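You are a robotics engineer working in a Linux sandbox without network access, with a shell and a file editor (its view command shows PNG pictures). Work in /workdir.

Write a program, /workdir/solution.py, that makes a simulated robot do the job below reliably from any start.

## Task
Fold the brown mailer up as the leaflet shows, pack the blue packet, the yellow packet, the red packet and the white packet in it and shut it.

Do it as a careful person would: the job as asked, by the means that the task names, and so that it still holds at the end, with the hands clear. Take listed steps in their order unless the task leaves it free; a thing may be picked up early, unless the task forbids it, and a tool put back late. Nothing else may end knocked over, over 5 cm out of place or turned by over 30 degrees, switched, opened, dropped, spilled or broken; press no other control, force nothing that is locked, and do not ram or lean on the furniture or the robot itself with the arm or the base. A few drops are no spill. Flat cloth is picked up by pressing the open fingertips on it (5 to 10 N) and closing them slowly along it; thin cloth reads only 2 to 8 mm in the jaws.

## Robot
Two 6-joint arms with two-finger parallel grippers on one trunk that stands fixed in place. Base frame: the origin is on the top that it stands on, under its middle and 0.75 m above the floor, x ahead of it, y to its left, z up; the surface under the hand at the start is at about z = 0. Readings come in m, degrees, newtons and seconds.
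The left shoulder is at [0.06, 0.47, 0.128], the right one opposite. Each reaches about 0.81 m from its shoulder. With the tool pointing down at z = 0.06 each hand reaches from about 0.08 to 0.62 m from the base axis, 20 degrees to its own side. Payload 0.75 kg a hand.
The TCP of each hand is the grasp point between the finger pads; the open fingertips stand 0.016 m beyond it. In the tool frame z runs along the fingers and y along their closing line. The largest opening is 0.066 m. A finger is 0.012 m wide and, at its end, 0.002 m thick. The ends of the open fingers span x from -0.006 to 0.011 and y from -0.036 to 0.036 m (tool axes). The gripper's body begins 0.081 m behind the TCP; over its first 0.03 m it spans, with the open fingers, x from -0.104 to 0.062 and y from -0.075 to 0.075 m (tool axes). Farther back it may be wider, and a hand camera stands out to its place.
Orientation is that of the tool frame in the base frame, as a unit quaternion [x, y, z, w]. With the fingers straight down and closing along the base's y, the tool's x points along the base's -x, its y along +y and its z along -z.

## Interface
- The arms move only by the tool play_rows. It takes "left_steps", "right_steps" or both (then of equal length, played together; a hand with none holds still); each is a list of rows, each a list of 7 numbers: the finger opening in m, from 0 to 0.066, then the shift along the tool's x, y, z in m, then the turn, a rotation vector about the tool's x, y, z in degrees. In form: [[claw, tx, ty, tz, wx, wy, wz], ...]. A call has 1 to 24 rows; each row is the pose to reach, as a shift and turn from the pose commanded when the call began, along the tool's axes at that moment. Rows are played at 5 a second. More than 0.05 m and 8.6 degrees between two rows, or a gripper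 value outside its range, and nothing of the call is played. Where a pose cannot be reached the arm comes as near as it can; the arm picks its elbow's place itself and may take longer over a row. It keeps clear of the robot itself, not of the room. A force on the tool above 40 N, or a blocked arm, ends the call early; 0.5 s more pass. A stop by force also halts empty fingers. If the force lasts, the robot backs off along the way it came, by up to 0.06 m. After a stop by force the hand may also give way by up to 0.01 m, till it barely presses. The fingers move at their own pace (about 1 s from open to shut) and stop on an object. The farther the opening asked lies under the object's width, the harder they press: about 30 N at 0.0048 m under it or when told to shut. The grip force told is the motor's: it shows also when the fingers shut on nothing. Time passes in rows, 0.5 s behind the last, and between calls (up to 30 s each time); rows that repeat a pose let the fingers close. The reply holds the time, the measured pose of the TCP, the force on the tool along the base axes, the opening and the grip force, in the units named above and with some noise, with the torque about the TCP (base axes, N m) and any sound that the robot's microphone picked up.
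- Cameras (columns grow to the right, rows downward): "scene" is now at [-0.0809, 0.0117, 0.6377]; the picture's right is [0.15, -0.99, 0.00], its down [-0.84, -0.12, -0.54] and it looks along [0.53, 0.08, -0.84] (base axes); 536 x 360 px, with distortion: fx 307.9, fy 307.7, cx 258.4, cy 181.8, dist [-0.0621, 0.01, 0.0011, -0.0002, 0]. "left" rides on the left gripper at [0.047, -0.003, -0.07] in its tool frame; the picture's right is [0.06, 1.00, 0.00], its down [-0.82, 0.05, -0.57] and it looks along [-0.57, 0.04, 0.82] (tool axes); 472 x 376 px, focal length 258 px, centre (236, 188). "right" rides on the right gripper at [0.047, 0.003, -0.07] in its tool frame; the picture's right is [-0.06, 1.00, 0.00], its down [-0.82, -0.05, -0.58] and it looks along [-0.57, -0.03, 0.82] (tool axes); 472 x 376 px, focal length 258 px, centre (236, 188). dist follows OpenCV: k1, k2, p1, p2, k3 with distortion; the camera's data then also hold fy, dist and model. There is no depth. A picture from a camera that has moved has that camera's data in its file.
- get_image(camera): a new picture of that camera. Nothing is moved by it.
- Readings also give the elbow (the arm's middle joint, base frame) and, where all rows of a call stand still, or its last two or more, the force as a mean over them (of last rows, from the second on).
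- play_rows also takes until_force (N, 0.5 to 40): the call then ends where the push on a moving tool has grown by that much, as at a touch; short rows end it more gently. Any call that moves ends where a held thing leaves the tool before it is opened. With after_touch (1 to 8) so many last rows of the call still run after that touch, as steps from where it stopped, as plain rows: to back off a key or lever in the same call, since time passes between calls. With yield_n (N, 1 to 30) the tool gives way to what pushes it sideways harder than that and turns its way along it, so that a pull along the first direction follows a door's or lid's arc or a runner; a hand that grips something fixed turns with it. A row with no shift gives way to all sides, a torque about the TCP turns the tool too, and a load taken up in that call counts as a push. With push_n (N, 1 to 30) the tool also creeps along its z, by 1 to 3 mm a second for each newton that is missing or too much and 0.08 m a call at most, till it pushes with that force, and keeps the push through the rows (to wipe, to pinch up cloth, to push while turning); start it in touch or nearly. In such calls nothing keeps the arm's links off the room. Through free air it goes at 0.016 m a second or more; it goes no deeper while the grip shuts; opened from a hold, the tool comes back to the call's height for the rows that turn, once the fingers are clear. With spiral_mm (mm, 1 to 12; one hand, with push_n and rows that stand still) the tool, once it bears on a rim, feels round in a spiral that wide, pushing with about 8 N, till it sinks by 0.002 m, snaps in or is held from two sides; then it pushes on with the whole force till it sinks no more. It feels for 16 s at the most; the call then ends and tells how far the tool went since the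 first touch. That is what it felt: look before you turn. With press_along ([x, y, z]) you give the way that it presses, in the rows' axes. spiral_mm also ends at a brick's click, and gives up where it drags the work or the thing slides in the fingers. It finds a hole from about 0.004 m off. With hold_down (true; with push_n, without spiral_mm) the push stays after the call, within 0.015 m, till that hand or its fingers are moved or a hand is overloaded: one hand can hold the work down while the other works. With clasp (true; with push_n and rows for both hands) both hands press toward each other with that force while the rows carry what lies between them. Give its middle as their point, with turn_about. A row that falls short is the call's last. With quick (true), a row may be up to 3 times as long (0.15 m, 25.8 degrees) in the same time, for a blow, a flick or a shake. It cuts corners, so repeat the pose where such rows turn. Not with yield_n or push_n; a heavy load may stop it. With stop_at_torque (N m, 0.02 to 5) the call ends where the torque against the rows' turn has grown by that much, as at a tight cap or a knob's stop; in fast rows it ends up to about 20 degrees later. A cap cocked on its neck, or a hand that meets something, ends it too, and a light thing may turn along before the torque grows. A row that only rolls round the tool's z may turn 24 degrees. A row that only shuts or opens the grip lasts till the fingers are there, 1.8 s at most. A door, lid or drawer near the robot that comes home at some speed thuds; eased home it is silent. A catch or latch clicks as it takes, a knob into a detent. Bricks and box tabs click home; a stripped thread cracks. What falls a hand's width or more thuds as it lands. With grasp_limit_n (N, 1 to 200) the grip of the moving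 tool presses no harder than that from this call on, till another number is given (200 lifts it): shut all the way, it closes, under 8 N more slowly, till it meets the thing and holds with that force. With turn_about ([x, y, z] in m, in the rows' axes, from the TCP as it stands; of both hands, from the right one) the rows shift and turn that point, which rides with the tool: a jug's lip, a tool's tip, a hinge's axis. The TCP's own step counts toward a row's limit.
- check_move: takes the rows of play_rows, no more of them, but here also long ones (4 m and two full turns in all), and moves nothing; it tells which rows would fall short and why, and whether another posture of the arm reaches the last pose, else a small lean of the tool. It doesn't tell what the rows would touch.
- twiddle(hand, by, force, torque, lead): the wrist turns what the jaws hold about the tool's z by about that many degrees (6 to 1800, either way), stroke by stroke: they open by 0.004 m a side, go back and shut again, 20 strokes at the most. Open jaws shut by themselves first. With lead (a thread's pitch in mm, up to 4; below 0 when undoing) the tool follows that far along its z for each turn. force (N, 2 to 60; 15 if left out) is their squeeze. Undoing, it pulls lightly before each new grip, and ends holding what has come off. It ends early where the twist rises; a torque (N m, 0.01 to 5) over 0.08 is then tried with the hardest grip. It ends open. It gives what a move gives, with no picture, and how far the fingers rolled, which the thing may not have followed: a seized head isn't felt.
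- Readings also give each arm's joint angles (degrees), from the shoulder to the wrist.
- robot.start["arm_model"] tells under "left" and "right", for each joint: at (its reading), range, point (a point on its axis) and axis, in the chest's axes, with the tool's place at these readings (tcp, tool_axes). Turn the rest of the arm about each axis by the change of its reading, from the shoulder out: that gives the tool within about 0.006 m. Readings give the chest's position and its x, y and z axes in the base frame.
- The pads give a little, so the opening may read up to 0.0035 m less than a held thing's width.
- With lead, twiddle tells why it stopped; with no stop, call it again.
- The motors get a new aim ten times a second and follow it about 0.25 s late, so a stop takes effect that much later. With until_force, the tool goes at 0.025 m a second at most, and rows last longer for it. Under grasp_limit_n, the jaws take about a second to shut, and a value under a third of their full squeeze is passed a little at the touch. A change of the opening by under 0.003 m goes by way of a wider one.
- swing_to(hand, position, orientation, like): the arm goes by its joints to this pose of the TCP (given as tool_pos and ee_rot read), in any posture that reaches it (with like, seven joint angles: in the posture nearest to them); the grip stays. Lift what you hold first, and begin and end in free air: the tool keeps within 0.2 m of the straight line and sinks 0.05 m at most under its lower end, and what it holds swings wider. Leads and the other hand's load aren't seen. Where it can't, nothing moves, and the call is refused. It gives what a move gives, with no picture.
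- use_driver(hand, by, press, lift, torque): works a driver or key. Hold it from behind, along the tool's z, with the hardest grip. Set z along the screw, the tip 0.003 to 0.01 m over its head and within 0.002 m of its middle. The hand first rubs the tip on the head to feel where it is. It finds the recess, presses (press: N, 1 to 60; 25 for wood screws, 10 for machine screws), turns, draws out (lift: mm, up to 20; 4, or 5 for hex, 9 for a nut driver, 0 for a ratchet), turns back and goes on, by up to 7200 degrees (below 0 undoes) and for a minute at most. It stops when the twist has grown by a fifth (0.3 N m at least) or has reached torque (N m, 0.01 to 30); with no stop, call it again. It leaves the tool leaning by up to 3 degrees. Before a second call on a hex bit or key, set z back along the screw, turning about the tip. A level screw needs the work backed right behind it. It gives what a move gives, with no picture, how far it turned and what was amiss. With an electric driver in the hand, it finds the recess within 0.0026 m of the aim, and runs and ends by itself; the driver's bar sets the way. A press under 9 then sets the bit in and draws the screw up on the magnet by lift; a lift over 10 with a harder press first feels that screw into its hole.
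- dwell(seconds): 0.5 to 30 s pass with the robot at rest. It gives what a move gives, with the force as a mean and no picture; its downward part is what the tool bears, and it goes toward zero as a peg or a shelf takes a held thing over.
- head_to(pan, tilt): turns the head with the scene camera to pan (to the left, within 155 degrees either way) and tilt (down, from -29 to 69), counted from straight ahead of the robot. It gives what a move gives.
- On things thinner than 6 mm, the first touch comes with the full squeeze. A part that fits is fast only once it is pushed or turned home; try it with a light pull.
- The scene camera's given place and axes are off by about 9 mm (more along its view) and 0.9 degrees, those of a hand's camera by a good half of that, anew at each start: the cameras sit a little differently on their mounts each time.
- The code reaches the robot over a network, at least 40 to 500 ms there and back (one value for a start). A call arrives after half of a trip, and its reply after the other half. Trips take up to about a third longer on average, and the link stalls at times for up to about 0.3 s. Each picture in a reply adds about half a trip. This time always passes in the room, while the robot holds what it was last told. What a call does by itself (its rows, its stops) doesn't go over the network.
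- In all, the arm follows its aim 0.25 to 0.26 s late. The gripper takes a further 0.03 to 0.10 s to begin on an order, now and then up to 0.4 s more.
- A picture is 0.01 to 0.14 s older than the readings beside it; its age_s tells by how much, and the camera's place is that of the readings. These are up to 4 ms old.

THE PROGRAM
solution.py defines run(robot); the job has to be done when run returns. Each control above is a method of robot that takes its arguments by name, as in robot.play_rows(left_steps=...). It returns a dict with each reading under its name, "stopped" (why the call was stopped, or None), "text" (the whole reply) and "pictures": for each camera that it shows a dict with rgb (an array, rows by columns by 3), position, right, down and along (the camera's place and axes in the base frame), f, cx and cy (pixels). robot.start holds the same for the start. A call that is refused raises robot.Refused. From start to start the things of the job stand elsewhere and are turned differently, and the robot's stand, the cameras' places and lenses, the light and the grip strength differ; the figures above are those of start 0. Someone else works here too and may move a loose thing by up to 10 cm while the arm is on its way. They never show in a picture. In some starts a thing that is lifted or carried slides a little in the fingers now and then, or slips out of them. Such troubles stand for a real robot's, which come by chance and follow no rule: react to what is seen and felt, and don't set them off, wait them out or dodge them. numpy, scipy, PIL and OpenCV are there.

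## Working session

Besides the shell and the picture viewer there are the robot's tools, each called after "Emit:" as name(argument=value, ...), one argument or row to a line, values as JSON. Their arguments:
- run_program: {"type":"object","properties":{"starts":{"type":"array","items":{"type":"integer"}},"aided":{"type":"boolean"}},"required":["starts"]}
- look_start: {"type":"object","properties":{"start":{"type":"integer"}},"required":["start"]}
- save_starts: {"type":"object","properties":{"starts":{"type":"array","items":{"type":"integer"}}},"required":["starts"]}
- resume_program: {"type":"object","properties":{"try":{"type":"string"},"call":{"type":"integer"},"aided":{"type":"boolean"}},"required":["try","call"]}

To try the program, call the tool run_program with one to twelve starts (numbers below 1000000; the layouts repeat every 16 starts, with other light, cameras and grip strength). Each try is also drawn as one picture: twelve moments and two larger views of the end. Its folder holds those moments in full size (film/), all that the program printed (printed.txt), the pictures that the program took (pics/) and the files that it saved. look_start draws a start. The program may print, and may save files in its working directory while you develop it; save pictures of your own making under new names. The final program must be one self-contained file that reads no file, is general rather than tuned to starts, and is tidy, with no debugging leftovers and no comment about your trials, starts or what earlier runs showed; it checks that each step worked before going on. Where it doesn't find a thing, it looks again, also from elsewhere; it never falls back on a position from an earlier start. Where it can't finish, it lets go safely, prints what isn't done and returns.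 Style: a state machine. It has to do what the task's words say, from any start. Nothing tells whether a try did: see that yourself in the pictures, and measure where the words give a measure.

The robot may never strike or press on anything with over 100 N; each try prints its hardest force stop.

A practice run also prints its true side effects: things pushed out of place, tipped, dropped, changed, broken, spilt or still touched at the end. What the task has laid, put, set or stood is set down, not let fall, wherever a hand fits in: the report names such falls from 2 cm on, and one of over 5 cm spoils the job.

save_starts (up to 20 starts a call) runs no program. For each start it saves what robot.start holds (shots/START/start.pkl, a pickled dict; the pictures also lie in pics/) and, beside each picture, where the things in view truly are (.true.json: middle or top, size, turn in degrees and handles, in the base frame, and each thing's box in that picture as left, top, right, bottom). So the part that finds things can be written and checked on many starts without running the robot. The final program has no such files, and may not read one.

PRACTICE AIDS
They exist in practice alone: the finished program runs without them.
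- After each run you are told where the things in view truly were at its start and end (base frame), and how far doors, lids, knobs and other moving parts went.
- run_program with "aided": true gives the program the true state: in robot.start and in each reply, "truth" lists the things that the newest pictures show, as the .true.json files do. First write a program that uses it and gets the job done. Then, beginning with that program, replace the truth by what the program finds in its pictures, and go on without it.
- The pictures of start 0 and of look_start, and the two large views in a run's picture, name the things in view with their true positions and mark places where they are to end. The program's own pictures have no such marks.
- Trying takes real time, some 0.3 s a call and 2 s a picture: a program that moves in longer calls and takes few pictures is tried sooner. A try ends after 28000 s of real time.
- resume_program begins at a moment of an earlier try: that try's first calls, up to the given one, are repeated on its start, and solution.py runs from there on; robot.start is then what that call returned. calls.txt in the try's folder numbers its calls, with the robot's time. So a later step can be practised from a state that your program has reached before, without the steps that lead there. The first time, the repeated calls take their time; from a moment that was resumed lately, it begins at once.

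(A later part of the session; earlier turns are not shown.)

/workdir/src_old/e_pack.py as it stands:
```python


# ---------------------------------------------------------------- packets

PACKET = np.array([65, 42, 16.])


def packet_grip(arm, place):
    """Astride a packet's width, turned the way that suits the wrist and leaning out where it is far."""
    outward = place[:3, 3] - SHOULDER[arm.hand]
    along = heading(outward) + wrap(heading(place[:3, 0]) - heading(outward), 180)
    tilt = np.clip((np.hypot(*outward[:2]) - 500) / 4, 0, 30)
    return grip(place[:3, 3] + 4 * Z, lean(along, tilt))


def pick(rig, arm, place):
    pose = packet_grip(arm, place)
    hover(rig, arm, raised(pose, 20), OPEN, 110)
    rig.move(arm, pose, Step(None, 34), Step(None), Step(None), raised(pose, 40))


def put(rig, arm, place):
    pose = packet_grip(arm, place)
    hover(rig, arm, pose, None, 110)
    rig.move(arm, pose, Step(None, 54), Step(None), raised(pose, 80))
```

```bash
cd /workdir && cat src/c_moves.py src/d_fold.py src/e_pack.py
```

```text
# ---------------------------------------------------------------- plain moves

WAIT = Step(None)
REST = {'left': grip((290, 430, 200), lean(-20, 0)), 'right': grip((260, -250, 200), lean(45, 0))}
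SURVEY_POSES = {
    'left': [((240, 330, 170), -60, 0, 0), ((290, 280, 130), -130, 14, -30), ((330, 230, 150), 180, 12, -25),
             ((250, 150, 110), -60, 22, -45), ((230, 230, 140), 40, 14, 0), ((200, 300, 100), -10, 18, 0)],
    'right': [((230, -20, 170), 75, 22, 0), ((260, 50, 120), 105, 20, -35), ((190, 20, 90), 70, 5, -35),
              ((250, -10, 110), 45, 18, 45), ((220, 110, 110), 75, 35, 15), ((220, -150, 130), 95, 12, 0)]}


def require(condition, complaint):
    if not condition:
        raise Trouble(complaint)


def raised(pose, height):
    return frame(Z * height) @ pose


def above(pose, level):
    return raised(pose, max(level - pose[2, 3], 0))


def backed(pose, distance):
    return pose @ frame(-Z * distance)


def hand_at(rig, side):
    return rig.right if side > 0 else rig.left


def tool(side, point, azimuth, tilt, housing, across=0):
    """A pose at the mailer's right side or its mirror image: the fingers lean to the azimuth, and the gripper's
    large housing stands out toward the heading given for it."""
    mirror = 0 if side > 0 else 180
    return grip(np.multiply(point, (side, 1, 1)), lean(mirror + side * azimuth, tilt, side * (azimuth - housing)), side * across)


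def travel(rig, arm, pose, gap=None, level=0):
    """Goes up to the level and then straight to the pose."""
    if arm.goal[2, 3] < level - 1:
        rig.move(arm, above(arm.goal, level), speed=200)
    rig.move(arm, *[Step(p, gap) for p in arm.way_to(pose)], speed=220, twist=8)


def hover(rig, arm, pose, gap, level):
    """Goes up to the level, across, and down to just above the pose."""
    travel(rig, arm, above(pose, level), gap, level)
    rig.move(arm, raised(pose, 10), speed=200)


def feel_down(rig, arm, pose):
    """Lowers the fingertips until they bear on something; returns how far above the pose that is."""
    rig.move(arm, raised(pose, 1), speed=40)
    for depth in range(1, 13, 2):
        before = arm.tip[2]
        if arm.force[2] < 14:
            rig.move(arm, raised(pose, -depth))
        if before - arm.tip[2] < 1:
            return arm.tip[2] - pose[2, 3]
    raise Trouble('the fingertips found nothing to bear on')


def press(rig, arm, pose, level=60, force=24):
    """Sets the shut fingertips down at the pose and leaves them pressing there."""
    hover(rig, arm, pose, SHUT, level)
    feel_down(rig, arm, pose)
    for _ in range(5):
        if arm.force[2] > force - 3:
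            return
        rig.move(arm, Step(None, None, arm.push - Z * min(force - arm.force[2], 12) * 0.8))


def withdraw(rig, arm, distance, gap=None):
    """Backs out along the fingers."""
    rig.move(arm, Step(None, gap), WAIT, backed(arm.goal, distance))


def retire(rig, box, side):
    """Takes a hand that is free of the mailer to its place of rest: round the lid, or over it where that is tight."""
    arm = hand_at(rig, side)
    short = 190 - side * at(inv(box), arm.tip)[0]
    if short > 0 and side < 0 and box[1, 3] > 160:
        travel(rig, arm, above(REST[arm.hand], 280), level=280)
    elif short > 0:
        rig.move(arm, frame(side * short * box[:3, 0]) @ arm.goal, speed=200)
    travel(rig, arm, REST[arm.hand], level=90)


def survey_arms(rig, survey):
    """Calibrates the arms by pictures of the flat blank from several sides."""
    for hand, arm in rig.arms.items():
        views = []
        for point, *turn in SURVEY_POSES[hand]:
            travel(rig, arm, grip(point, lean(*turn)), OPEN)
            views.append(rig.look(hand))
            if survey.add(views[-1], 60 if survey.count(arm) < 2 else 0) and survey.count(arm) < 4:
                survey.solve()
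        survey.fingers[hand] = views[0], match_fingers(views, arm.mount, arm.width)
        travel(rig, arm, REST[hand])
        require(survey.count(arm) >= 3, f'the {hand} hand did not see enough of the blank')
    require(survey.solve() < 1, 'the pictures of the blank do not agree')


# ---------------------------------------------------------------- holding the mailer

SLOT, WALL_CREASE, EAR_CREASE, SIDE_CREASE, EAR = 101.8, 66.5, 104.7, 108.0, 62.8


class Grip:
    """A hand that holds the mailer; hold is its pose in the mailer's frame."""

    def __init__(self, rig, side, box, hold):
        self.rig, self.arm, self.side, self.box, self.hold = rig, hand_at(rig, side), side, box, hold

    def settle(self, box):
        """Notes where the mailer has come to lie in the hand."""
        self.hold, self.box = inv(box) @ self.box @ self.hold, box

    def bear(self, force):
        self.rig.move(self.arm, Step(self.box @ self.hold, None, -Z * force), speed=40)


class SlotGrip(Grip):
    """The left hand pinches the flat floor between two of its slots, which the fingertips' corners slide into."""

    def __init__(self, rig, box, side):
        arm, hold = rig.left, rot(Z, 90 - 90 * side) @ frame((SLOT, 0, CARD)) @ lean(0, 30) @ frame(-X * 8.4)
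        start, stop = (box @ flat(side * u, 0, 0) @ hold for u in (-4, 8))
        hover(rig, arm, start, OPEN, 70)
        rig.move(arm, Step(raised(stop, feel_down(rig, arm, start) - 1.5), None, -3 * Z), speed=20)
        slid = at(inv(box), arm.tip) - hold[:3, 3]
        box, hold = box @ flat(*slid[:2], 0), raised(hold, slid[2])
        rig.move(arm, *[Step(box @ hold, gap, -5 * Z) for gap in (None, 38, 38, 38)])
        require(40 < arm.width < 47, 'the fingertips missed the slots')
        super().__init__(rig, -1, box, hold)

    def slide(self, goal):
        self.rig.move(self.arm, *[raised(blend(self.box, goal, t) @ self.hold, 2) for t in np.linspace(0, 1, 9)], speed=80, twist=3)
        self.box = goal

    def lift(self, height):
        return raised(self.box @ self.hold, height)

    def release(self):
        self.rig.move(self.arm, self.lift(0), Step(None, 54), WAIT, WAIT, self.lift(40))


class PanelGrip(Grip):
    """A hand grips a standing panel; edge is how far the card reaches out on that hand's side."""

    def __init__(self, rig, side, box, hold, edge, gap, level, thickness):
        super().__init__(rig, side, box, hold)
        self.edge = side * edge * X
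        travel(rig, self.arm, backed(box @ hold, 70), gap, level)
        rig.move(self.arm, box @ hold, Step(None, 0), WAIT, WAIT)
        require(0.3 * thickness < self.arm.width < thickness + 4, f'the {self.arm.hand} hand missed the card')

    def lift(self, height):
        """Tips the mailer over the edge on this hand's side, so that the other side rises."""
        return self.box @ frame(self.edge, Y * self.side * height / 6) @ frame(-self.edge) @ self.hold

    def carry(self, goal):
        self.rig.move(self.arm, raised(self.box @ self.hold, 12), raised(goal @ self.hold, 12), goal @ self.hold, speed=90, twist=3)
        self.box = goal

    def release(self):
        withdraw(self.rig, self.arm, 65, 40)
        retire(self.rig, self.box, self.side)


def hold_flap(rig, box, hinge):
    return PanelGrip(rig, -1, box, hinge @ rot(X, -90) @ tool(-1, (35, 0, 163), 180, 35, 180), 240, OPEN, 280, CARD)


def hold_side(rig, box, side):
    return PanelGrip(rig, side, box, tool(side, (EAR_CREASE, -18 + 10 * side, 34), 90, 15, -90), 110, 36, 110, 3 * CARD)


def hold_floor(rig, box, side, u=55, v=-6):
    press(rig, hand_at(rig, side), box @ tool(side, (u, v, CARD), 180, 25, -90), 110)


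def leave_floor(rig, box, side):
    withdraw(rig, hand_at(rig, side), 130)
    retire(rig, box, side)


# ---------------------------------------------------------------- the front and back walls

def crease_moment(angle, length):
    """N mm that a fresh crease puts up against being folded that far."""
    return 0.0167 * length * (min(angle, 15.5 + 0.447 * angle) + 9.7)


def wall_frame(end, angle):
    return frame((0, end * WALL_CREASE, CARD / 2), Z * (90 - 90 * end)) @ rot(X, angle)


def ear_grip(box, end, angle, reach=12, load=1.0, down=0):
    """Holding the right ear of a wall that stands at the angle, from the right and above."""
    skew = np.interp(angle, (0, 45, 90, 145), (0, 27, 33 - 5 * end, 25))
    bend = np.interp(angle, (0, 45, 90, 145), (55 - 5 * end, 38 - 7 * end, 0, -37))
    back, lever = np.array([end * cos(bend) * cos(skew), sin(skew), sin(bend) * cos(skew)]), 38
    across = unit(np.cross(back, Y))
    turn = np.eye(4)
    turn[:3, :3] = np.column_stack([np.cross(back, across), across, -back])
    wall = box @ wall_frame(end, angle)
    return Step(wall @ grip((end * EAR_CREASE, lever, 0) + reach * unit(back * (1, 0, 1)), turn), None,
                wall[:3, 2] * load * crease_moment(angle, 208) / lever - down * (wall[:3, 1] if angle > 90 else Z))


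def get_under_ear(rig, lifter, end, height):
    """Slips one right finger under a wall's right ear while the other hand lifts the blank a little."""
    def scoop(reach):
        return lifter.box @ grip((EAR_CREASE + reach, end * (WALL_CREASE + 34), 4 + height / 8),
                                 lean(180, 35 + 5 * end, 90 * end), -end * OPEN / 2)

    hover(rig, rig.right, scoop(EAR + 10), OPEN, 60)
    rig.play({lifter.arm: [lifter.lift(height)], rig.right: [scoop(EAR + 10)]}, speed=30)
    rig.move(rig.right, scoop(EAR - 14))


def grasp_ear(rig, box, end, angle=0, reach=40):
    rig.move(rig.right, ear_grip(box, end, angle, reach).pose, Step(None, 14), ear_grip(box, end, angle).pose,
             Step(None, 0), WAIT, WAIT, speed=60)
    require(0.8 < rig.right.width < 6, 'the right hand missed the ear')


def roll_wall(rig, box, end, start, stop, **effort):
    angles = np.linspace(start, stop, int(abs(stop - start) / 12) + 2)
    rig.move(rig.right, *[ear_grip(box, end, a, **effort) for a in angles], twist=5)


def let_ear_go(rig, box, end):
    roll_wall(rig, box, end, 140, 76, load=0)
    withdraw(rig, rig.right, 75, 24)
    retire(rig, box, 1)


# ---------------------------------------------------------------- the ears and side walls

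# Ear angle; the fingertips' distance from the ear's crease and from the floor; azimuth, tilt and housing.
EAR_SWEEP = {1: np.array([(-34, 48, 26, 186, 56, 204), (10, 48, 16, 186, 56, 198), (60, 45, 16, 183, 54, 200),
                          (100, 43, 19, 160, 24, 239), (170, 43, 18, 102, 23, 241)]),
             -1: np.array([(-38, 48, 28, 182, 47, 180), (10, 48, 17, 194, 47, 180), (60, 45, 17, 196, 47, 180),
                           (100, 44, 18, 199, 33, 180), (170, 44, 16, 200, 26, 180)])}


def fold_ear(rig, box, side, end, wall):
    """Sweeps the ear almost flat against its wall with the shut fingers; it springs back to square."""
    def stylus(angle):
        radius, height, *turn = (np.interp(angle, EAR_SWEEP[end][:, 0], values) for values in EAR_SWEEP[end].T[1:])
        reach = (EAR_CREASE, height, 0) + at(rot(Y, -angle), (radius, 0, -6))
        return box @ tool(side, at(wall_frame(1, wall), reach) * (1, end, 1), *turn)

    arm = hand_at(rig, side)
    start = stylus(EAR_SWEEP[end][0, 0])
    travel(rig, arm, backed(start, 90), SHUT, 100)
    rig.move(arm, start, *[stylus(a) for a in np.linspace(0, 174, 12)])
    rig.move(arm, *[stylus(a) for a in (150, 125, 100, 85)], raised(stylus(80), 80))


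def side_scoop(box, side, u, z, tilt):
    return box @ tool(side, (u, -4, z), 180, tilt, 90, -OPEN / 2)


def get_under_side(rig, lifter, side):
    arm = hand_at(rig, side)
    outside, under = (side_scoop(lifter.box, side, u, 8, 38) for u in (252, 222))
    hover(rig, arm, outside, OPEN, 110)
    rig.play({lifter.arm: [lifter.lift(27)], arm: [outside]}, speed=30)
    rig.move(arm, under)


def raise_side(rig, box, side):
    """Lifts the whole side past upright with the finger that is under it; it sinks back half way."""
    def stylus(angle):
        u, _, z = at(frame((SIDE_CREASE, 0, CARD / 2), -Y * angle), (114, 0, -8))
        return side_scoop(box, side, u, z, 38 - angle / 11)

    arm = hand_at(rig, side)
    rig.move(arm, *[stylus(a) for a in np.linspace(12, 98, 8)])
    rig.move(arm, *[stylus(a) for a in (80, 60, 38)], side_scoop(box, side, 225, 100, 25))
    travel(rig, arm, REST[arm.hand])


def ear_rods(box, end, wall, height=0, force=0):
    """The left fingers laid across the top of one left ear, or of both (end 0), while the walls stand at that angle."""
    _, v, z = at(wall_frame(1, wall), (0, 53, 50))
    pose = box @ tool(-1, (EAR_CREASE + 2, end * v, z + height), 180, 62, 180) @ frame((-11, 0, 16))
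    return Step(pose, SHUT if end else min(2 * v - 6, OPEN), -Z * force)


def press_ears(rig, box):
    """Pushes the left ears down, which draws the front and back walls upright, and keeps them so."""
    hover(rig, rig.left, ear_rods(box, -1, 65, 5).pose, SHUT, 100)
    for end in (-1, 1):
        rig.move(rig.left, *[ear_rods(box, end, *p) for p in ((65, 10), (65, 0), (75, 0), (85, 0), (78, 15))], speed=70)
    rig.move(rig.left, ear_rods(box, 0, 72, 12), WAIT, WAIT, *[ear_rods(box, 0, a, 0, 3) for a in (72, 78, 84, 88)], speed=40)
    rig.move(rig.left, ear_rods(box, 0, 92, 0, 10))


# The tip of the inner finger, the hand's tilt and its opening. The pinch rises to lift the tabs over the floor.
HOOK = [(215, 65, 22, SHUT), (200, 65, 22, SHUT), (165, 97, 22, 20), (110, 110, 22, 45), (80, 100, 25, 55)]
CURL = [(62, 72, 25, 58), (66, 45, 10, 51)]
PINCH = [(76, 24, 0, 42), (84, 13, 0, 32), (89, 17, 0, 25), (94, 21, 0, 18), (100, 25, 0, 9), (103, 26, 0, 3)]
SINK = [(103, 21, 0, 3), (99, 16, 0, 11), (90, 14, 0, 29)]


def roll_side(rig, box, side):
    """Rolls the inner wall over the ears and pinches it against the outer one, till its tabs are over the slots."""
    def fingers(u, z, tilt, gap):
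        return Step(box @ tool(side, (u, -4, z), 180, tilt, -90, -gap / 2), gap)

    arm = hand_at(rig, side)
    travel(rig, arm, fingers(225, 110, 22, SHUT).pose, SHUT, 110)
    rig.move(arm, *[fingers(*p) for p in HOOK + CURL], speed=80, twist=4)
    for path in PINCH, SINK:
        rig.move(arm, *[fingers(*p) for p in path], WAIT, speed=25, twist=4)
    withdraw(rig, arm, 75)


def seat_side(rig, box, side):
    """Presses the rolled wall's top, so that its tabs sink fully into the floor."""
    arm, pose = hand_at(rig, side), box @ tool(side, (103, -20, 65), 180, 0, -90)
    hover(rig, arm, pose, 5, 85)
    rig.move(arm, WAIT, pose, *[Step(pose, None, -14 * Z)] * 2, speed=40)
    rig.move(arm, raised(pose, 40))


# ---------------------------------------------------------------- the packets

CARRY = 38
GRIPPER_PARTS = (((-22, 25), (-75, -38, 38, 75), (-97, -112)), ((-104, -60), (-22, 22), (-100, -145)), ((62,), (-10, 10), (-78, -100)),
                 ((-18, 24), (-58, 58), (-70,)), ((-2, 8), (-35, 35), (0,)))
GRIPPER = np.array([point for part in GRIPPER_PARTS for point in itertools.product(*part)])


def packet_hold(turn, tilt=0, roll=0):
    """The hand astride a packet, in the packet's frame."""
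    return frame(Z * (6 + tilt / 25 + abs(roll) / 3), Z * turn) @ rot(X, roll) @ grip((0, 0, 0), lean(0, tilt))


LEVEL_HOLDS = [packet_hold(0), packet_hold(180)]
ALL_HOLDS = [packet_hold(half + skew, tilt, roll) for skew, tilt, roll, half in
             sorted(itertools.product((0, 10, -10, 20, -20, 28, -28), (0, 14, 28, 41, -14), (0, 10, -10), (0, 180)),
                    key=lambda way: np.abs(way[:3]) @ (2, 1, 5))]


def suits(arm, room, pose):
    """Whether the hand can work at the pose: not stretched out, not twisted far, and clear of the room."""
    q = arm.joints_for(pose)
    return arm.reaches(pose) and q[2] > 76 and abs(q[3] + q[5]) < 125 and room.clearance(at(pose, GRIPPER)) > 12


def choose_hold(arm, room, place, holds):
    """The first hold on a packet that suits, on the way in and on the way up as well."""
    for hold in holds:
        if all(suits(arm, room, pose) for pose in (place @ hold, backed(place @ hold, 45), raised(place @ hold, CARRY))):
            return hold
    return None


def lookout(arm, place):
    """The pose from which the hand's camera sees a packet between the fingers."""
    outward = (place[:3, 3] - SHOULDER[arm.hand]) * (1, 1, 0)
    return grip(place[:3, 3] + 90 * Z - max(130, np.linalg.norm(outward) - 460) * unit(outward), lean(heading(outward), 0))


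def pick(rig, arm, room, colour, place, holds):
    """Looks at the packet from close by, grips it and lifts it toward the arm. Returns the hold."""
    travel(rig, arm, lookout(arm, place), OPEN, 90)
    place = find_packets(rig.look(arm.hand)).get(colour)
    require(place is not None, f'the {colour} packet is no longer where it was seen')
    hold = choose_hold(arm, room, place, holds)
    require(hold is not None, f'there is no room to grip the {colour} packet')
    pose, inward = place @ hold, frame((lookout(arm, place) - place)[:3, 3] * (.6, .6, 0))
    travel(rig, arm, inward @ above(backed(pose, 45), 60))
    rig.move(arm, backed(pose, 45), pose, Step(None, 30), WAIT, WAIT, speed=100)
    require(36 < arm.width < 56, f'the {colour} packet was not gripped')
    arm.load = pose
    carry(rig, arm, raised(pose, CARRY), inward @ raised(pose, CARRY))
    return hold


def carry(rig, arm, *poses, speed=150):
    rig.move(arm, *poses, speed=speed, twist=8, carrying=True)
    require(arm.width > 34, 'a packet slipped out of the fingers')


def put(rig, arm, pose):
    carry(rig, arm, above(pose, max(arm.goal[2, 3], pose[2, 3] + CARRY)), raised(pose, 8))
    rig.move(arm, pose, WAIT, Step(None, 60), WAIT, WAIT, speed=40)
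    arm.load = None
    rig.move(arm, backed(pose, 70))


def seat_pose(box, u, v, height=0, roll=0):
    """The left hand with a packet in the mailer; roll leans it away from the lid about the front fingertip."""
    half = PACKET[1] / 2
    return box @ frame((u, v - half, CARD + 6 + height), X * roll) @ tool(-1, (0, half, 0), 180, 0, 180)


def stow(rig, box, u, back):
    """Sets the held packet down in the front half, where the hand clears the lid, and may push it on to the back."""
    arm = rig.left
    way = [(-320, 100, CARRY), (-290, -35, CARRY), (-190, -35, CARRY), (-160, -35, 76), (u, -35, 76), (u, -22, 45)]
    travel(rig, arm, seat_pose(box, *way[0]))
    carry(rig, arm, *[seat_pose(box, *p) for p in way[1:3]])
    carry(rig, arm, *[seat_pose(box, *p) for p in way[3:]], seat_pose(box, u, -18, 8))
    rig.move(arm, seat_pose(box, u, -18), WAIT, Step(None, 48), WAIT, WAIT, speed=40)
    arm.load = None
    if back:
        rig.move(arm, *[seat_pose(box, u, v, 1, roll) for v, roll in ((-16, 0), (8, 14), (37, 27))], speed=60)
        rig.move(arm, seat_pose(box, u, 30, 20, 27))
    rig.move(arm, seat_pose(box, u, -18, 25), *[seat_pose(box, *p) for p in way[:2:-1]], speed=170)
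    retire(rig, box, -1)
```

```bash
cd /workdir && cat src/f_lid.py src/m_job.py src/y_dev.py
```

```text
# ---------------------------------------------------------------- the lid

WALL, LID, WING_CREASE = 62.9, 129.6, 96.8


def lid_frame(wall, lid):
    """At the lid's hinge: y runs along the lid and z out of its inner face."""
    return wall_frame(1, wall) @ frame(Y * WALL, X * lid)


def fold_wing(rig, box, side, hinge):
    """Sweeps the wing round with one finger and pinches it against the lid, so that it stays square."""
    def fingers(u, ahead, gap, push=0 * Z):
        lid = box @ hinge
        return Step(lid @ rot(X, -90) @ tool(side, (u, gap / 2 - ahead, 64), 180, 70, 180), gap, lid[:3, :3] @ (push * (side, 1, 1)))

    def sweep(angle, load=1):
        u, _, ahead = at(rot(Y, -angle), (np.interp(angle, (50, 140), (47, 40)), 0, -3))
        ahead += load * np.interp(angle, (0, 15, 70, 120), (8, 15, 12, 2))
        push = load * np.interp(angle, (60, 120, 160), (2.2, 3, 0)) * rot(Y, -angle)[:3, 2]
        return fingers(WING_CREASE + u, ahead, ahead + np.interp(angle, (60, 110, 180), (9, 3, -1)), push)

    arm = hand_at(rig, side)
    travel(rig, arm, fingers(185, -18, 14).pose, 14, 120)
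    rig.move(arm, fingers(143, -18, 14), *[sweep(a) for a in np.linspace(0, 45, 4)], speed=80)
    rig.move(arm, *[sweep(a) for a in np.linspace(60, 120, 5)], speed=80)
    rig.move(arm, *[sweep(a) for a in np.linspace(130, 180, 6)], WAIT, speed=60)
    rig.move(arm, *[sweep(a, 0) for a in np.linspace(165, 85, 6)], fingers(165, 40, 48))


def crease_flap(rig, box, hinge):
    """Takes the upright tuck flap in the left hand and bends it forward."""
    def hold(angle):
        return box @ hinge @ rot(X, -angle / 30) @ frame(Y * LID, X * (angle - 90)) @ tool(-1, (30, 0, 14), 180, 35, 180)

    arm = rig.left
    travel(rig, arm, backed(hold(0), 85), 50, 280)
    rig.move(arm, hold(0), Step(None, 0), WAIT, WAIT)
    require(0.8 < arm.width < 6, 'the left hand missed the tuck flap')
    rig.move(arm, *[hold(a) for a in np.linspace(10, 120, 12)], twist=5)
    rig.move(arm, *[hold(a) for a in (100, 80, 60)])
    withdraw(rig, arm, 80, 30)


def back_up(rig, box, wall):
    """Sets the right fingertips behind the back wall, so that the mailer cannot slide away."""
    pose = box @ tool(1, at(wall_frame(1, wall), (55, 42, -5)), 212, 54, 184)
    away = frame(8 * box[:3, 1]) @ pose
    travel(rig, rig.right, frame(100 * box[:3, 0] + 50 * Z) @ away, SHUT, 100)
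    rig.move(rig.right, away)
    rig.move(rig.right, pose, speed=40)


# The lid's and the flap's angle, and how far the hand that leads them leans forward.
TUCK = [(2, 80, 16), (14, 90, 22), (26, 96, 27), (38, 101, 30), (50, 106, 34), (60, 108, 40), (72, 105, 48)]


def tuck_flap(rig, box, wall, lid, flap):
    """One finger bends the flap and leads it into the box; the other keeps the lid from staying behind."""
    def fingers(lid, flap, tilt, off=0, force=3):
        F = lid_frame(wall, lid) @ frame(Y * LID, X * flap)
        pose = frame(at(F, (-35, 35 + lid / 18, -2.5 - off)), X * tilt) @ tool(-1, (0, 22, 0), 180, 20, 180)
        return Step(box @ pose, 44, force * (box @ F)[:3, 2])

    arm = rig.left
    travel(rig, arm, fingers(lid, flap, 10, 45).pose, 44, 260)
    rig.move(arm, fingers(lid, flap, 10, 0, 0))
    for stage in TUCK:
        rig.move(arm, fingers(*stage), speed=60)


def press_lid(rig, box, wall):
    """Pushes the lid home with the finger that lies on it."""
    def finger(lid, force=0):
        tilt = np.interp(lid, (72, 90), (32, 15))
        pose = frame(at(lid_frame(wall, lid), (-35, 117, -2.5)), X * tilt) @ tool(-1, (0, -OPEN / 2, 0), 180, 20, 180)
        return Step(box @ pose, OPEN, -Z * force)

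    rig.move(rig.left, *[finger(a) for a in np.linspace(TUCK[-1][0], 90, 4)], finger(91, 3), WAIT, speed=50)
    rig.move(rig.left, raised(rig.left.goal, 70))


# ---------------------------------------------------------------- the job

SPREAD_PLACE = flat(125, 195, -70)   # where the flat blank fits between the arms and the leaflet
FRONT_PLACE = flat(250, 120, -81)    # where the right wrist can follow the front wall
WORK_AREA = (GROUND[..., 0] < 480) & (GROUND[..., 1] < 440) | (GROUND[..., 1] < 200)
PARKING = {'left': (440, 470, 0), 'right': (260, -50, 0)}
SEATS = [(38, True), (-38, True), (38, False), (-38, False)]
TRIES = 4


def footprint(places, margin):
    """The part of the table that the flat blank covers at any of these places, with a margin."""
    right = np.vstack(RIGHT_OUTLINE)
    outline = np.pad(np.vstack([right, right[::-1] * [-1, 1]]), ((0, 0), (0, 1)))
    covered = np.zeros(GROUND.shape[:2], np.uint8)
    for place in places:
        cv2.fillPoly(covered, [np.int32([cell_of(point)[::-1] for point in at(place, outline)])], 1)
    return grown(covered > 0, margin)


def near(place, goal, distance, angle):
    change = inv(goal) @ place
    return np.linalg.norm(change[:3, 3]) < distance and abs(heading(change[:3, 0])) < angle


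class Job:
    """The state machine. Each state does what is left of its step, checks it and returns the next state.
    A state that runs into trouble is entered again once the hands have let go."""

    def __init__(self, robot):
        self.robot, self.rig = robot, Rig(robot)
        self.survey = self.room = self.mailer = self.site = None
        self.packed = []

    def run(self):
        state, failures = self.find_things, Counter()
        while state:
            try:
                state = state()
            except (Trouble, self.robot.Refused) as trouble:
                step = state.__name__.replace('_', ' ')
                print(f'{step}: {trouble}')
                failures[step] += 1
                self.let_go()
                if failures[step] >= TRIES:
                    print(f'Not done: "{step}" and the steps after it. Packed: {", ".join(self.packed) or "nothing"}.')
                    return
        print('The mailer is folded, packed and shut.')

    def let_go(self):
        """Puts back a packet that is held, frees both hands and takes them away."""
        rig = self.rig
        for side in (1, -1) * 2:
            arm = hand_at(rig, side)
            with suppress(Trouble, self.robot.Refused):
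                if arm.load is not None and arm.width > 34:
                    rig.move(arm, above(arm.goal, 90))
                    retire(rig, self.mailer.box, side)
                    travel(rig, arm, raised(arm.load, CARRY))
                    put(rig, arm, arm.load)
                arm.load = None
                if not near(arm.goal, REST[arm.hand], 20, 20):
                    withdraw(rig, arm, 80, min(arm.width + 20, OPEN) if arm.width > 1.2 else None)
                    retire(rig, flat(*self.mailer.box[:2, 3], -90) if self.mailer else SPREAD_PLACE, side)

    def scene(self, pan=25):
        self.robot.head_to(pan=pan, tilt=60)
        return self.rig.look('scene')

    def locate_blank(self):
        for pan in (25, 50, 0):
            view = self.scene(pan)
            place = find_blank(view)
            if place is not None:
                self.survey.new_place(place)
                if self.survey.add(view):
                    self.survey.solve()
                    self.robot.head_to(pan=25, tilt=60)
                    self.mailer = Mailer(self.rig, self.survey.place)
                    return self.mailer.box
        raise Trouble('the flat mailer is not to be seen')

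    def locate_packets(self, colours):
        packets = {}
        for pan in (25, 55, -20):
            packets = {**find_packets(self.scene(pan)), **packets}
            if set(colours) <= set(packets):
                break
        self.robot.head_to(pan=25, tilt=60)
        for hand, x, y in (('left', 520, 330), ('left', 330, 520), ('left', 230, 250), ('right', 280, -90), ('right', 120, -90)):
            if not set(colours) <= set(packets):
                arm = self.rig.arms[hand]
                travel(self.rig, arm, raised(lookout(arm, flat(x, y, 0)), 110), OPEN)
                packets = {**find_packets(self.rig.look(hand)), **find_packets(self.rig.look('scene')), **packets}
                travel(self.rig, arm, REST[hand])
        for colour in colours:
            require(colour in packets, f'the {colour} packet is not to be seen')
        return {colour: packets[colour] for colour in colours}

    def park(self, colour, place, taken):
        """Moves a packet to free mat outside the taken area: the left hand aside, the right one within the left's reach."""
        rig, room = self.rig, self.room
        arms = [arm for arm in rig.arms.values() if choose_hold(arm, room, place, ALL_HOLDS) is not None]
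        require(arms, f'neither hand can grip the {colour} packet')
        arm, view = arms[0], rig.look('scene')
        own = np.linalg.norm(GROUND - place[:3, 3], axis=2) < 55
        spots = GROUND[~grown((plan_of(view, view.mat) < .5) & ~own, 52) & ~taken]
        spots = spots[np.argsort(np.linalg.norm(spots - PARKING[arm.hand], axis=1))]
        hold = pick(rig, arm, room, colour, place, ALL_HOLDS)
        for spot, turn in itertools.product(spots[::15], (0, 180)):
            goal = flat(*spot[:2], heading(spot - SHOULDER['left']) + turn)
            next_holds = LEVEL_HOLDS if arm is rig.left else ALL_HOLDS[:20]
            if suits(arm, room, goal @ hold) and choose_hold(rig.left, room, frame(15 * X) @ goal, next_holds) is not None:
                travel(rig, arm, raised(goal @ hold, CARRY))
                put(rig, arm, goal @ hold)
                travel(rig, arm, REST[arm.hand], level=90)
                return
        raise Trouble(f'there is no free place for the {colour} packet')

    def clear(self, area, taken):
        """Parks all packets that lie in the area, those nearest to the left hand's parking first."""
        for _ in range(3 * len(COLOURS)):
            packets = [entry for entry in self.locate_packets(COLOURS).items() if area[cell_of(entry[1][:3, 3])]]
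            if not packets:
                return
            self.park(*max(packets, key=lambda entry: entry[1][1, 3]), taken)
        raise Trouble('the packets are still in the way')

    def carry_mailer(self, goal):
        """Carries the mailer by its tuck flap and keeps hold of it."""
        mailer = self.mailer
        flap = hold_flap(self.rig, mailer.box, mailer.hinge)
        flap.settle(mailer.look())
        for _ in range(3):
            if near(mailer.box, goal, 9, 3.5):
                break
            flap.carry(goal)
            mailer.box = goal
            flap.settle(mailer.look())
        require(near(mailer.box, goal, 18, 7), 'the mailer did not follow the hand')
        return flap

    def lock_side(self, side):
        rig, mailer = self.rig, self.mailer
        seat_side(rig, mailer.box, side)
        retire(rig, mailer.box, side)
        require('click' in rig.heard, 'the tabs did not click into the floor')
        mailer.lock(side)

    def fold_wing(self, side):
        rig, mailer = self.rig, self.mailer
        wall = hold_side(rig, mailer.look(), -side)
        fold_wing(rig, mailer.look(), side, mailer.hinge)
        retire(rig, mailer.box, side)
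        wall.release()
        mailer.look({('wing', side): 90})
        require(mailer.angles['wing', side] >= 70, 'a wing of the lid does not stay folded')

    # The states, in their order.

    def find_things(self):
        rig = self.rig
        for arm in rig.arms.values():
            rig.swing(arm, arm.pose)
        for arm in rig.arms.values():
            travel(rig, arm, REST[arm.hand], OPEN)
        self.survey = Survey(rig)
        self.locate_blank()
        survey_arms(rig, self.survey)
        self.room = Room(self.scene(10))
        self.site = flat(np.clip(at(self.room.leaflet, LEAFLET * (-.3, -.5, 0))[0] - 182, 224, 235), 82, -90)
        return self.spread_blank

    def spread_blank(self):
        for _ in range(4):
            place = self.locate_blank()
            if near(place, SPREAD_PLACE, 20, 6):
                return self.clear_work_area
            sweep = [blend(place, SPREAD_PLACE, t) for t in np.linspace(0, 1, 30)]
            self.clear(footprint(sweep, 50), footprint(sweep, 62) | grown(WORK_AREA, 12) & (GROUND[..., 1] > 20))
            place = self.mailer.look()
            facing = near(place, SPREAD_PLACE, np.inf, 120)
            slots = SlotGrip(self.rig, place, 1 if facing else -1)
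            slots.slide(blend(place, SPREAD_PLACE, 1 if facing else 0.5))
            slots.release()
            travel(self.rig, self.rig.left, REST['left'], level=90)
        raise Trouble('the blank does not follow the hand')

    def clear_work_area(self):
        place = self.locate_blank()
        survey_arms(self.rig, self.survey)
        self.clear(WORK_AREA, footprint([place], 62) | grown(WORK_AREA, 12) & (GROUND[..., 1] > 20))
        return self.raise_back_wall

    def raise_back_wall(self):
        rig, mailer = self.rig, self.mailer
        slots = SlotGrip(rig, mailer.look(), 1)
        slots.slide(SPREAD_PLACE)
        box = mailer.look()
        slots.settle(box)
        get_under_ear(rig, slots, 1, 18)
        slots.bear(9)
        grasp_ear(rig, box, 1)
        roll_wall(rig, box, 1, 0, 62)
        roll_wall(rig, box, 1, 62, 45, load=0)
        slots.release()
        press(rig, rig.left, box @ tool(-1, (-35, -50, CARD), 110, 25, -70))
        roll_wall(rig, box, 1, 45, 125, down=8)
        rig.move(rig.left, WAIT, box @ tool(-1, (-10, -125, 60), 110, 15, -70), box @ tool(-1, (130, -220, 150), 110, 0, -90))
        roll_wall(rig, box, 1, 125, 146, down=8)
        let_ear_go(rig, box, 1)
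        retire(rig, box, -1)
        mailer.look({'back': 73})
        require(mailer.angles['back'] > 60, 'the back wall does not stay up')
        return self.raise_front_wall

    def raise_front_wall(self):
        rig, mailer = self.rig, self.mailer
        mailer.look()
        flap = self.carry_mailer(FRONT_PLACE)
        get_under_ear(rig, flap, -1, 32)
        flap.bear(4)
        grasp_ear(rig, flap.box, -1)
        flap.release()
        hold_floor(rig, mailer.look(), -1, 20, 22)
        box = mailer.look()
        rig.move(rig.right, Step(None, 14), WAIT)
        grasp_ear(rig, box, -1, reach=12)
        roll_wall(rig, box, -1, 0, 60)
        roll_wall(rig, box, -1, 60, 146)
        let_ear_go(rig, box, -1)
        leave_floor(rig, box, -1)
        mailer.look({'front': 75})
        require(mailer.angles['front'] > 58, 'the front wall does not stay up')
        return self.fold_ears

    def fold_ears(self):
        rig, mailer = self.rig, self.mailer
        if not near(mailer.look(), self.site, 18, 7):
            self.carry_mailer(self.site).release()
        for side in (1, -1):
            ears = {(wall + ' ear', side): (wall, end) for wall, end in (('front', -1), ('back', 1))
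                    if mailer.angles[wall + ' ear', side] < 68}
            if ears:
                hold_floor(rig, mailer.look(), -side)
                box = mailer.look()
                for wall, end in ears.values():
                    fold_ear(rig, box, side, end, np.clip(mailer.angles[wall], 62, 74))
                retire(rig, box, side)
                leave_floor(rig, box, -side)
                mailer.look(dict.fromkeys(ears, 88))
                require(all(mailer.angles[ear] >= 68 for ear in ears), 'an ear does not stay folded')
        return self.roll_right_wall

    def roll_right_wall(self):
        rig, mailer = self.rig, self.mailer
        flap = hold_flap(rig, mailer.look(), mailer.hinge)
        flap.settle(mailer.look())
        get_under_side(rig, flap, 1)
        flap.bear(3)
        flap.release()
        hold_floor(rig, mailer.look({('outer', 1): 8}), -1)
        raise_side(rig, mailer.look(), 1)
        leave_floor(rig, mailer.box, -1)
        box = mailer.look({('outer', 1): 45})
        require(mailer.angles['outer', 1] > 30, 'the right wall was not lifted')
        press_ears(rig, box)
        for wall in (95, 98, 101):
            mailer.look({'back': 85, 'front': 85})
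            if mailer.angles['back'] < 85.5:
                rig.move(rig.left, *[ear_rods(box, 0, wall, (wall - 92) / 3, 8)] * 2)
            else:
                break
        rig.heard = ''
        roll_side(rig, mailer.box, 1)
        rig.move(rig.left, raised(rig.left.goal, 40))
        retire(rig, box, -1)
        self.lock_side(1)
        return self.roll_left_wall

    def roll_left_wall(self):
        rig, mailer = self.rig, self.mailer
        wall = hold_side(rig, mailer.look(), 1)
        wall.settle(mailer.look())
        get_under_side(rig, wall, -1)
        wall.bear(6)
        raise_side(rig, mailer.look({('outer', -1): 8}), -1)
        mailer.look({('outer', -1): 45})
        require(mailer.angles['outer', -1] > 30, 'the left wall was not lifted')
        rig.heard = ''
        roll_side(rig, mailer.box, -1)
        self.lock_side(-1)
        wall.release()
        return self.pack

    def pack(self):
        rig, mailer = self.rig, self.mailer
        while len(self.packed) < len(COLOURS):
            box = mailer.look()
            packets = self.locate_packets([colour for colour in COLOURS if colour not in self.packed])
            colour, place = min(packets.items(), key=lambda entry: entry[1][0, 3])
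            hold = min(LEVEL_HOLDS, key=lambda hold: (place @ hold)[:3, 0] @ (place[:3, 3] - SHOULDER['left']))
            if choose_hold(rig.left, self.room, place, [hold]) is None:
                self.park(colour, place, grown(WORK_AREA, 12))
                continue
            pick(rig, rig.left, self.room, colour, place, LEVEL_HOLDS)
            stow(rig, box, *SEATS[len(self.packed)])
            self.packed.append(colour)
        return self.fold_left_wing

    def fold_left_wing(self):
        self.fold_wing(-1)
        return self.fold_tuck_flap

    def fold_tuck_flap(self):
        rig, mailer = self.rig, self.mailer
        wall = hold_side(rig, mailer.look(), 1)
        crease_flap(rig, mailer.look(), mailer.hinge)
        retire(rig, mailer.box, -1)
        wall.release()
        mailer.look({'flap': 57})
        require(mailer.angles['flap'] > 35, 'the tuck flap does not stay folded')
        return self.fold_right_wing

    def fold_right_wing(self):
        self.fold_wing(1)
        return self.shut_lid

    def shut_lid(self):
        rig, mailer = self.rig, self.mailer
        back_up(rig, mailer.look(), mailer.angles['back'])
        box, wall = mailer.look(), mailer.angles['back'] + 1
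        tuck_flap(rig, box, wall, mailer.angles['lid'], mailer.angles['flap'])
        press_lid(rig, box, wall)
        rig.move(rig.right, frame(box[:3, :3] @ (100, 8, 50)) @ rig.right.goal)
        for side in (1, -1):
            retire(rig, box, side)
        mailer.look({'lid': 90, 'flap': 90})
        require(mailer.angles['back'] + mailer.angles['lid'] > 172, 'the lid does not stay shut')
        return None


def run(robot):
    Job(robot).run()


import pickle, sys, os, traceback
np.set_printoptions(suppress=True, precision=1, linewidth=200)
class Logged:
    def __init__(s, robot):
        s._r = robot; s.start = s.last = robot.start; s.Refused = robot.Refused; s.log = [('start', {}, robot.start)]; s.said = s.extra = 0
        if 'left' not in s.start.get('pictures', {}) or 'left_tool_pos' not in s.start:
            s.extra = 4; s.start = dict(robot.dwell(seconds=0.5)); s.start['pictures'] = {c: robot.get_image(camera=c)['pictures'][c] for c in ('left', 'right', 'scene')}
    def __getattr__(s, n):
        def f(**kw):
            r = getattr(s._r, n)(**kw); s.log.append((n, kw, r)); s.last = r
            if r.get('stopped'): print('STOP', len(s.log) - 1, r['stopped'])
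            for w in ('out of reach', 'click', 'thud'):
                if w in r['text'] and n != 'check_move' and s.said < 8: s.said += w == 'out of reach'; print('TEXT', len(s.log) - 1, [l[:200] for l in r['text'].split('\n') if w in l])
            return r
        return f
    def save(s): pickle.dump(s.log, open('log.pkl', 'wb'))
SHOWN = {}
def true_angles(r):
    o = {}; T = r.get('truth', []); M = [t for t in T if t['name'] == 'brown mailer']
    for t in T:
        if M and t['name'].endswith(' ear'):
            ax = np.array(t['axis']); end = 1 if 'back' in t['name'] else -1; ax *= -end * (1 if 'right' in t['name'] else -1)
            o['bw' if end > 0 else 'fw'] = round(heading((end * ax @ rot(Z, M[0]['yaw'])[:3, 1], ax[2])))
    for t in T:
        if 'now' in t and 'mailer' in t['name']: o[''.join(w[0] for w in t['name'].split()[2:])] = t['now']
    return o
def angles(r):
    o = ['M%d,%d,%d/%d/%d' % (*[round(1000 * c) for c in t['centre']], t['yaw'], t['tilt']) for t in r.get('truth', []) if t['name'] == 'brown mailer']
    if o == SHOWN.get('M'): o = []
    elif o: SHOWN['M'] = list(o)
    for k, v in sorted(true_angles(r).items()):
        if abs(v - SHOWN.get(k, 0)) > 0.9: SHOWN[k] = v; o.append('%s=%.0f' % (k, v))
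    return ' '.join(o)
def show(rig, tag, *arms):
    print(len(rig.robot.log) - 1, tag, *['%s e%.0f,%.0f,%.0f F%.0f,%.0f,%.0f w%.1f' % (a.hand[0], *a.tip - a.goal[:3, 3], *a.force, a.width) for a in arms], angles(rig.robot.last))
import inspect, time
STATES = 'find_things spread_blank clear_work_area raise_back_wall raise_front_wall fold_ears roll_right_wall roll_left_wall pack fold_left_wing fold_tuck_flap fold_right_wing shut_lid'.split()
class Halt(Exception): pass
def short(n): return {'front': 'fw', 'back': 'bw', 'lid': 'l', 'flap': 'tf'}[n] if isinstance(n, str) else ' rl'[n[1]] + {'front ear': 'fe', 'back ear': 'be', 'outer': 'ow', 'top': 'wt', 'inner': 'iw', 'wing': 'lw'}[n[0]]
def xyz(T): return np.r_[T[:2, 3], heading(T[:3, 0])]
def true_thing(robot, name):
    for n, kw, r in robot.log[::-1]:
        for t in r.get('truth', []):
            if t['name'] == name: return flat(1000 * t['centre'][0], 1000 * t['centre'][1], t['yaw'])
class P(pickle.Pickler):
    def persistent_id(s, o): return 'r' if isinstance(o, Logged) else o.__name__ if isinstance(o, type) and globals().get(o.__name__) is o and o.__name__ not in ('Counter',) else None
class U(pickle.Unpickler):
    def persistent_load(s, i): return s.robot if i == 'r' else globals()[i]
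def instrument(L, until):
    play, look = Rig.play, Mailer.look
    def play2(rig, paths, *a, **k):
        try: play(rig, paths, *a, **k)
        finally:
            f = sys._getframe(1); names = []
            while f and len(names) < 4: names.append(f.f_code.co_name); f = f.f_back
            names = [n for n in names if n != 'move']; show(rig, ' .' + '<'.join(names[:2] if names[0] in ('travel', 'withdraw', '__init__', 'carry', 'hover') else names[:1]), *paths)
    def look2(m, *a, **k):
        try: return look(m, *a, **k)
        finally:
            T, A = true_thing(L, 'brown mailer'), true_angles(L.last)
            print(len(L.log) - 1, 'LOOK', sys._getframe(1).f_code.co_name, 'q%d' % getattr(m, 'quality', 0), '%d,%d,%d' % tuple(xyz(m.box)), '' if T is None else 'err %.1f,%.1f,%.1f' % tuple(wrap(xyz(m.box) - xyz(T))),
                  *['%s=%.0f' % (short(n), v) + ('(%.0f)' % A[short(n)] if short(n) in A else '') for n, v in m.angles.items() if (abs(v - A.get(short(n), v)) > (2 if n in ('back', 'lid') else 7) if A else abs(v) > 5 and n not in m.fixed)])
    Rig.play, Mailer.look = play2, look2
    for name in STATES:
        def wrapped(job, name=name, f=getattr(Job, name), count=Counter()):
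            call = len(L.log) - 1 + L.extra; count[name] += 1; tag = name + (str(count[name]) if count[name] > 1 else '')
            P(open(tag + '.st', 'wb')).dump((job, call)); SHOWN.clear(); print(len(L.log) - 1, 'STATE', tag, 'call', call, angles(L.last))
            if name == until: raise Halt
            return f(job)
        wrapped.__name__ = name; setattr(Job, name, wrapped)
def run(robot):
    L = Logged(robot); sys.stdout = open('out.txt', 'w', buffering=1); instrument(L, UNTIL)
    try:
        if RESUME:
            u = U(open('/workdir/runs/' + RESUME + '.st', 'rb')); u.robot = L; job, call = u.load(); L.extra += call
            job.find_things = getattr(job, RESUME.split('/')[1].rstrip('0123456789'))
        else: job = Job(L)
        main(job) if 'main' in globals() else job.run()
    except Halt: pass
    except Exception as e: print('EXC', repr(e), [(f.name, f.lineno) for f in traceback.extract_tb(e.__traceback__)][1:])
    finally:
        SHOWN.clear(); B = true_thing(L, 'brown mailer')
        print('END', angles(L.last), *['%s %d,%d,%d' % (c[0], *xyz(inv(B) @ true_thing(L, c + ' packet'))) for c in COLOURS if B is not None and true_thing(L, c + ' packet') is not None]); L.save()
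RESUME = UNTIL = None
```

```bash
cd /workdir && cat tp.py tg.py dev.py ed.py; cat dry.py | head -70
```

```text
exec(open('/workdir/dev.py').read()); import json,time,sys
def report(tag,v,T,only=None):
    t=time.time(); F=find_packets(v); o=[]
    for c in COLOURS:
        tt=[x for x in T if x['name']==c+' packet']
        if only and c!=only and c not in F: continue
        if c not in F: o.append(c[0]+(' MISSING' if tt else ' -')); continue
        sh=max(s for s,k,p in DEBUG if k==c)
        if not tt: o.append(c[0]+' FALSE? %.2f'%sh); continue
        o.append('%s %d,%d,%d/%.2f'%(c[0],*np.round(F[c][:2,3]-1000*np.array(tt[0]['centre'][:2])),round(wrap(heading(F[c][:3,0])-tt[0]['yaw'],180)),sh))
    other=max([s for s,k,p in DEBUG if not(k in F and p is F[k])]+[0])
    return tag+' '+' | '.join(o)+' x%.2f'%other
for i in sorted(map(int,__import__('os').listdir('shots'))):
    s=shot(i); T=json.load(open(sorted(glob.glob(f'shots/{i}/pics/*scene*.true.json'))[0])); T=T if isinstance(T,list) else T['things']; p=s['pictures']['scene']; v=View(p,camera_frame(p))
    print(report(str(i),v,T),end=' ')
    if len(sys.argv)>1: R=Room(v); print(round(R.wall),R.leaflet[:2,3],round(heading(R.leaflet[:3,0])),end='')
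    print()
for s in (4,8,12,13):
    L=load('069_start%d'%s); rig=Rig(Fake(L[0][2])); d,rig.head_error,m=pickle.load(open('runs/069_start%d/surveyed.st'%s,'rb'))
    for h,a in rig.arms.items(): a.__dict__.update(d[h])
    T=L[0][2]['truth']; o=[]; k=0
    for n,kw,r in L[36:]:
        if 'left_tool_pos' in r: rig.take(r)
        if n=='get_image':
            c=kw['camera']; p=r['pictures'][c]
            if c=='scene': print(report('s%d'%s,View(p,camera_frame(p)@frame(rig.head_error[:3],rig.head_error[3:])),T))
            else: o.append(report('',View(p,rig.arms[c].camera),T,COLOURS[k])); k+=1
    print('  ',' ;'.join(o))
exec(open('dev.py').read()); import json
j=state('070_start0/spread_blank'); V=views('070_start0',j,36); v=V[max(V)]; find_packets(v); print([(round(s,2),c,xyz(p)) for s,c,p in DEBUG][:3])
P=DEBUG[0][2]; g=np.stack(np.meshgrid(np.arange(-50,50,.25),np.arange(40,-40,-.25),[16.]),-1)[:,:,0]; im=np.uint8(sample(v.rgb,v.project(at(P,g)))); cv2.imwrite('v/m.png',np.hstack([im,np.dstack([im.min(2)]*3)])[...,::-1])
W=sorted(itertools.product((0, 10, -10, 20, -20, 28, -28), (0, 14, 28, 41, -14), (0, 10, -10), (0, 180)),key=lambda way: np.abs(way[:3]) @ (2, 1, 5))
rig=Rig(Fake(shot(0)))
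for i in range(16):
    s=shot(i); p=s['pictures']['scene']; v=View(p,camera_frame(p)); T=json.load(open(sorted(glob.glob(f'shots/{i}/pics/*scene*.true.json'))[0])); T=T if isinstance(T,list) else T['things']
    R=Room(v); F=find_packets(v); T={t['name'][:-7]:flat(1000*t['centre'][0],1000*t['centre'][1],t['yaw']) for t in T if t['name'].endswith('packet')}; R.wall=636; R.leaflet[:3,3]-=np.mean([(F[c]-T[c])[:3,3] for c in F],0); o=[]
    for c,P in T.items():
        for a in rig.arms.values():
            h=choose_hold(a,R,P,ALL_HOLDS)
            if h is not None: o.append(a.hand[0]+str(W[[k for k,x in enumerate(ALL_HOLDS) if x is h][0]][:3]).replace(' ','')); break
        else: o.append('NONE'+str(xyz(P)))
    print(i,xyz(R.leaflet).round(),*o)
import glob,pickle
exec(''.join(open(f).read() for f in sorted(glob.glob('/workdir/src/[a-x]*.py'))))
np.set_printoptions(suppress=True,precision=1,linewidth=200)
def load(r): return pickle.load(open(sorted(glob.glob(f'/workdir/runs/{r}*'))[0]+'/log.pkl','rb'))
def shot(i): return pickle.load(open(f'/workdir/shots/{i}/start.pkl','rb'))
class Fake:
    def __init__(s,start): s.start=start
class U(pickle.Unpickler):
    def persistent_load(s,i): return None if i=='r' else globals()[i]
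def state(p): return U(open(f'/workdir/runs/{p}.st','rb')).load()[0]
def xyz(T): return np.r_[T[:2,3],heading(T[:3,0])]
def views(run,job,first=0):
    o={}; rig=job.rig
    for k,(n,kw,r) in enumerate(load(run)):
        if 'left_tool_pos' in r: rig.take(r)
        if n=='get_image' and k>=first:
            c=kw['camera']; p=r['pictures'][c]; o[k]=View(p,camera_frame(p)@frame(rig.head_error[:3],rig.head_error[3:])) if c=='scene' else View(p,rig.arms[c].camera); o[k].truth=r.get('truth',[]); o[k].name=c
    return o
# from ed import *; sub(file, old, new)
def sub(f,a,b,n=1):
    import glob; p=glob.glob('/workdir/src/'+f+'*.py')[0]; s=open(p).read(); assert a in s,(f,a[:60]); assert n!=1 or s.count(a)==1,('many',a[:60]); open(p,'w').write(s.replace(a,b))
def cut(f,a,b,new):
    import glob; p=glob.glob('/workdir/src/'+f+'*.py')[0]; s=open(p).read(); i=s.index(a); j=s.index(b,i) if b else len(s); open(p,'w').write(s[:i]+new+s[j:])
# dry.py state [site_x] : run the job from that state against a fake rig; report joint ranges and clearances
import sys,inspect
exec(open('/workdir/opt.py').read())
SX=float(sys.argv[2]) if len(sys.argv)>2 else 235; FOOT=393
def pts(T,gap): return at(T,np.vstack(list(shape(gap).values())))
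def fake_play(self, paths, speed=130, twist=6.0, **o):
    steps={a:a.subdivide(p,speed/5,twist) for a,p in paths.items()}; msg={}; sc=Scene(job.mailer.box,job.mailer.angles); names=[f.function for f in inspect.stack(0)[1:-1] if f.function!='move']
    free=names[0] in('travel','retire')
    for k in range(max(map(len,steps.values()))):
        for a,p in steps.items():
            st=p[min(k,len(p)-1)]; q0=a.goal_q.copy(); g0=a.goal; a.aim(st); a.q=a.goal_q.copy(); a.width=42 if st.gap in(38,30) else max(st.gap,3); a.force=np.array([0,0,30.]); P=pts(st.pose,st.gap); h=a.hand[0]+' '
            if not a.reaches(st.pose): msg[h+'limit']=a.q.round().tolist()
            f=worst(a.hand,[g0,st.pose])
            if f>27: msg[h+'F']=max(f,msg.get(h+'F',0))
            for n,v in margin(a.hand,st.pose,st.gap,sc).items():
                if v<5 and (n[:4]=='body' or n[:6]=='finger' and free): msg[h+n]=min(round(v),msg.get(h+n,99))
            if np.abs(a.q-q0).max()>25: msg[h+'jump']=a.q.round().tolist()
            for n,v,lim in (('pole',np.hypot(*P[:,:2].T).min(),48),('leaflet',(FOOT+.364*P[:,2]-P[:,0]+1e3*(P[:,1]>180)+1e3*(P[:,2]>280)).min(),5),('low',min(at(st.pose,b)[:,2].min() for b in BODY.values()),12)):
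                if v<lim: msg[h+n]=min(round(v),msg.get(h+n,99))
        d=cKDTree(pts(self.left.goal,self.left.gap)).query(pts(self.right.goal,self.right.gap))[0].min()
        if d<18: msg['hands']=min(round(d),msg.get('hands',99))
    self.heard='click'
    if msg: print('<'.join(names[:3]),msg)
Rig.play=fake_play
def fake_swing(self,a,p): a.aim(Step(p,a.gap,np.zeros(3))); a.q=a.goal_q.copy()
Rig.swing=fake_swing
def fake_look(m,expected=(),**k): m.angles.update(expected); return m.box
Mailer.look=fake_look
class FR:
    start=shot(0); Refused=KeyError
    def __getattr__(s,n): return lambda **k:None
job=Job(FR()); job.mailer=Mailer(job.rig,SPREAD_PLACE); job.site=flat(SX,82,-90)
for a in job.rig.arms.values(): job.rig.swing(a,REST[a.hand])
def fake_pack():
    for s in SEATS: job.rig.swing(job.rig.left,grip((380,470,44),lean(0,0))); job.rig.left.gap=30; stow(job.rig,job.mailer.box,*s)
    return job.fold_left_wing
job.pack=fake_pack
st=getattr(job,sys.argv[1])
while st: print('==',st.__name__); st=st()
```

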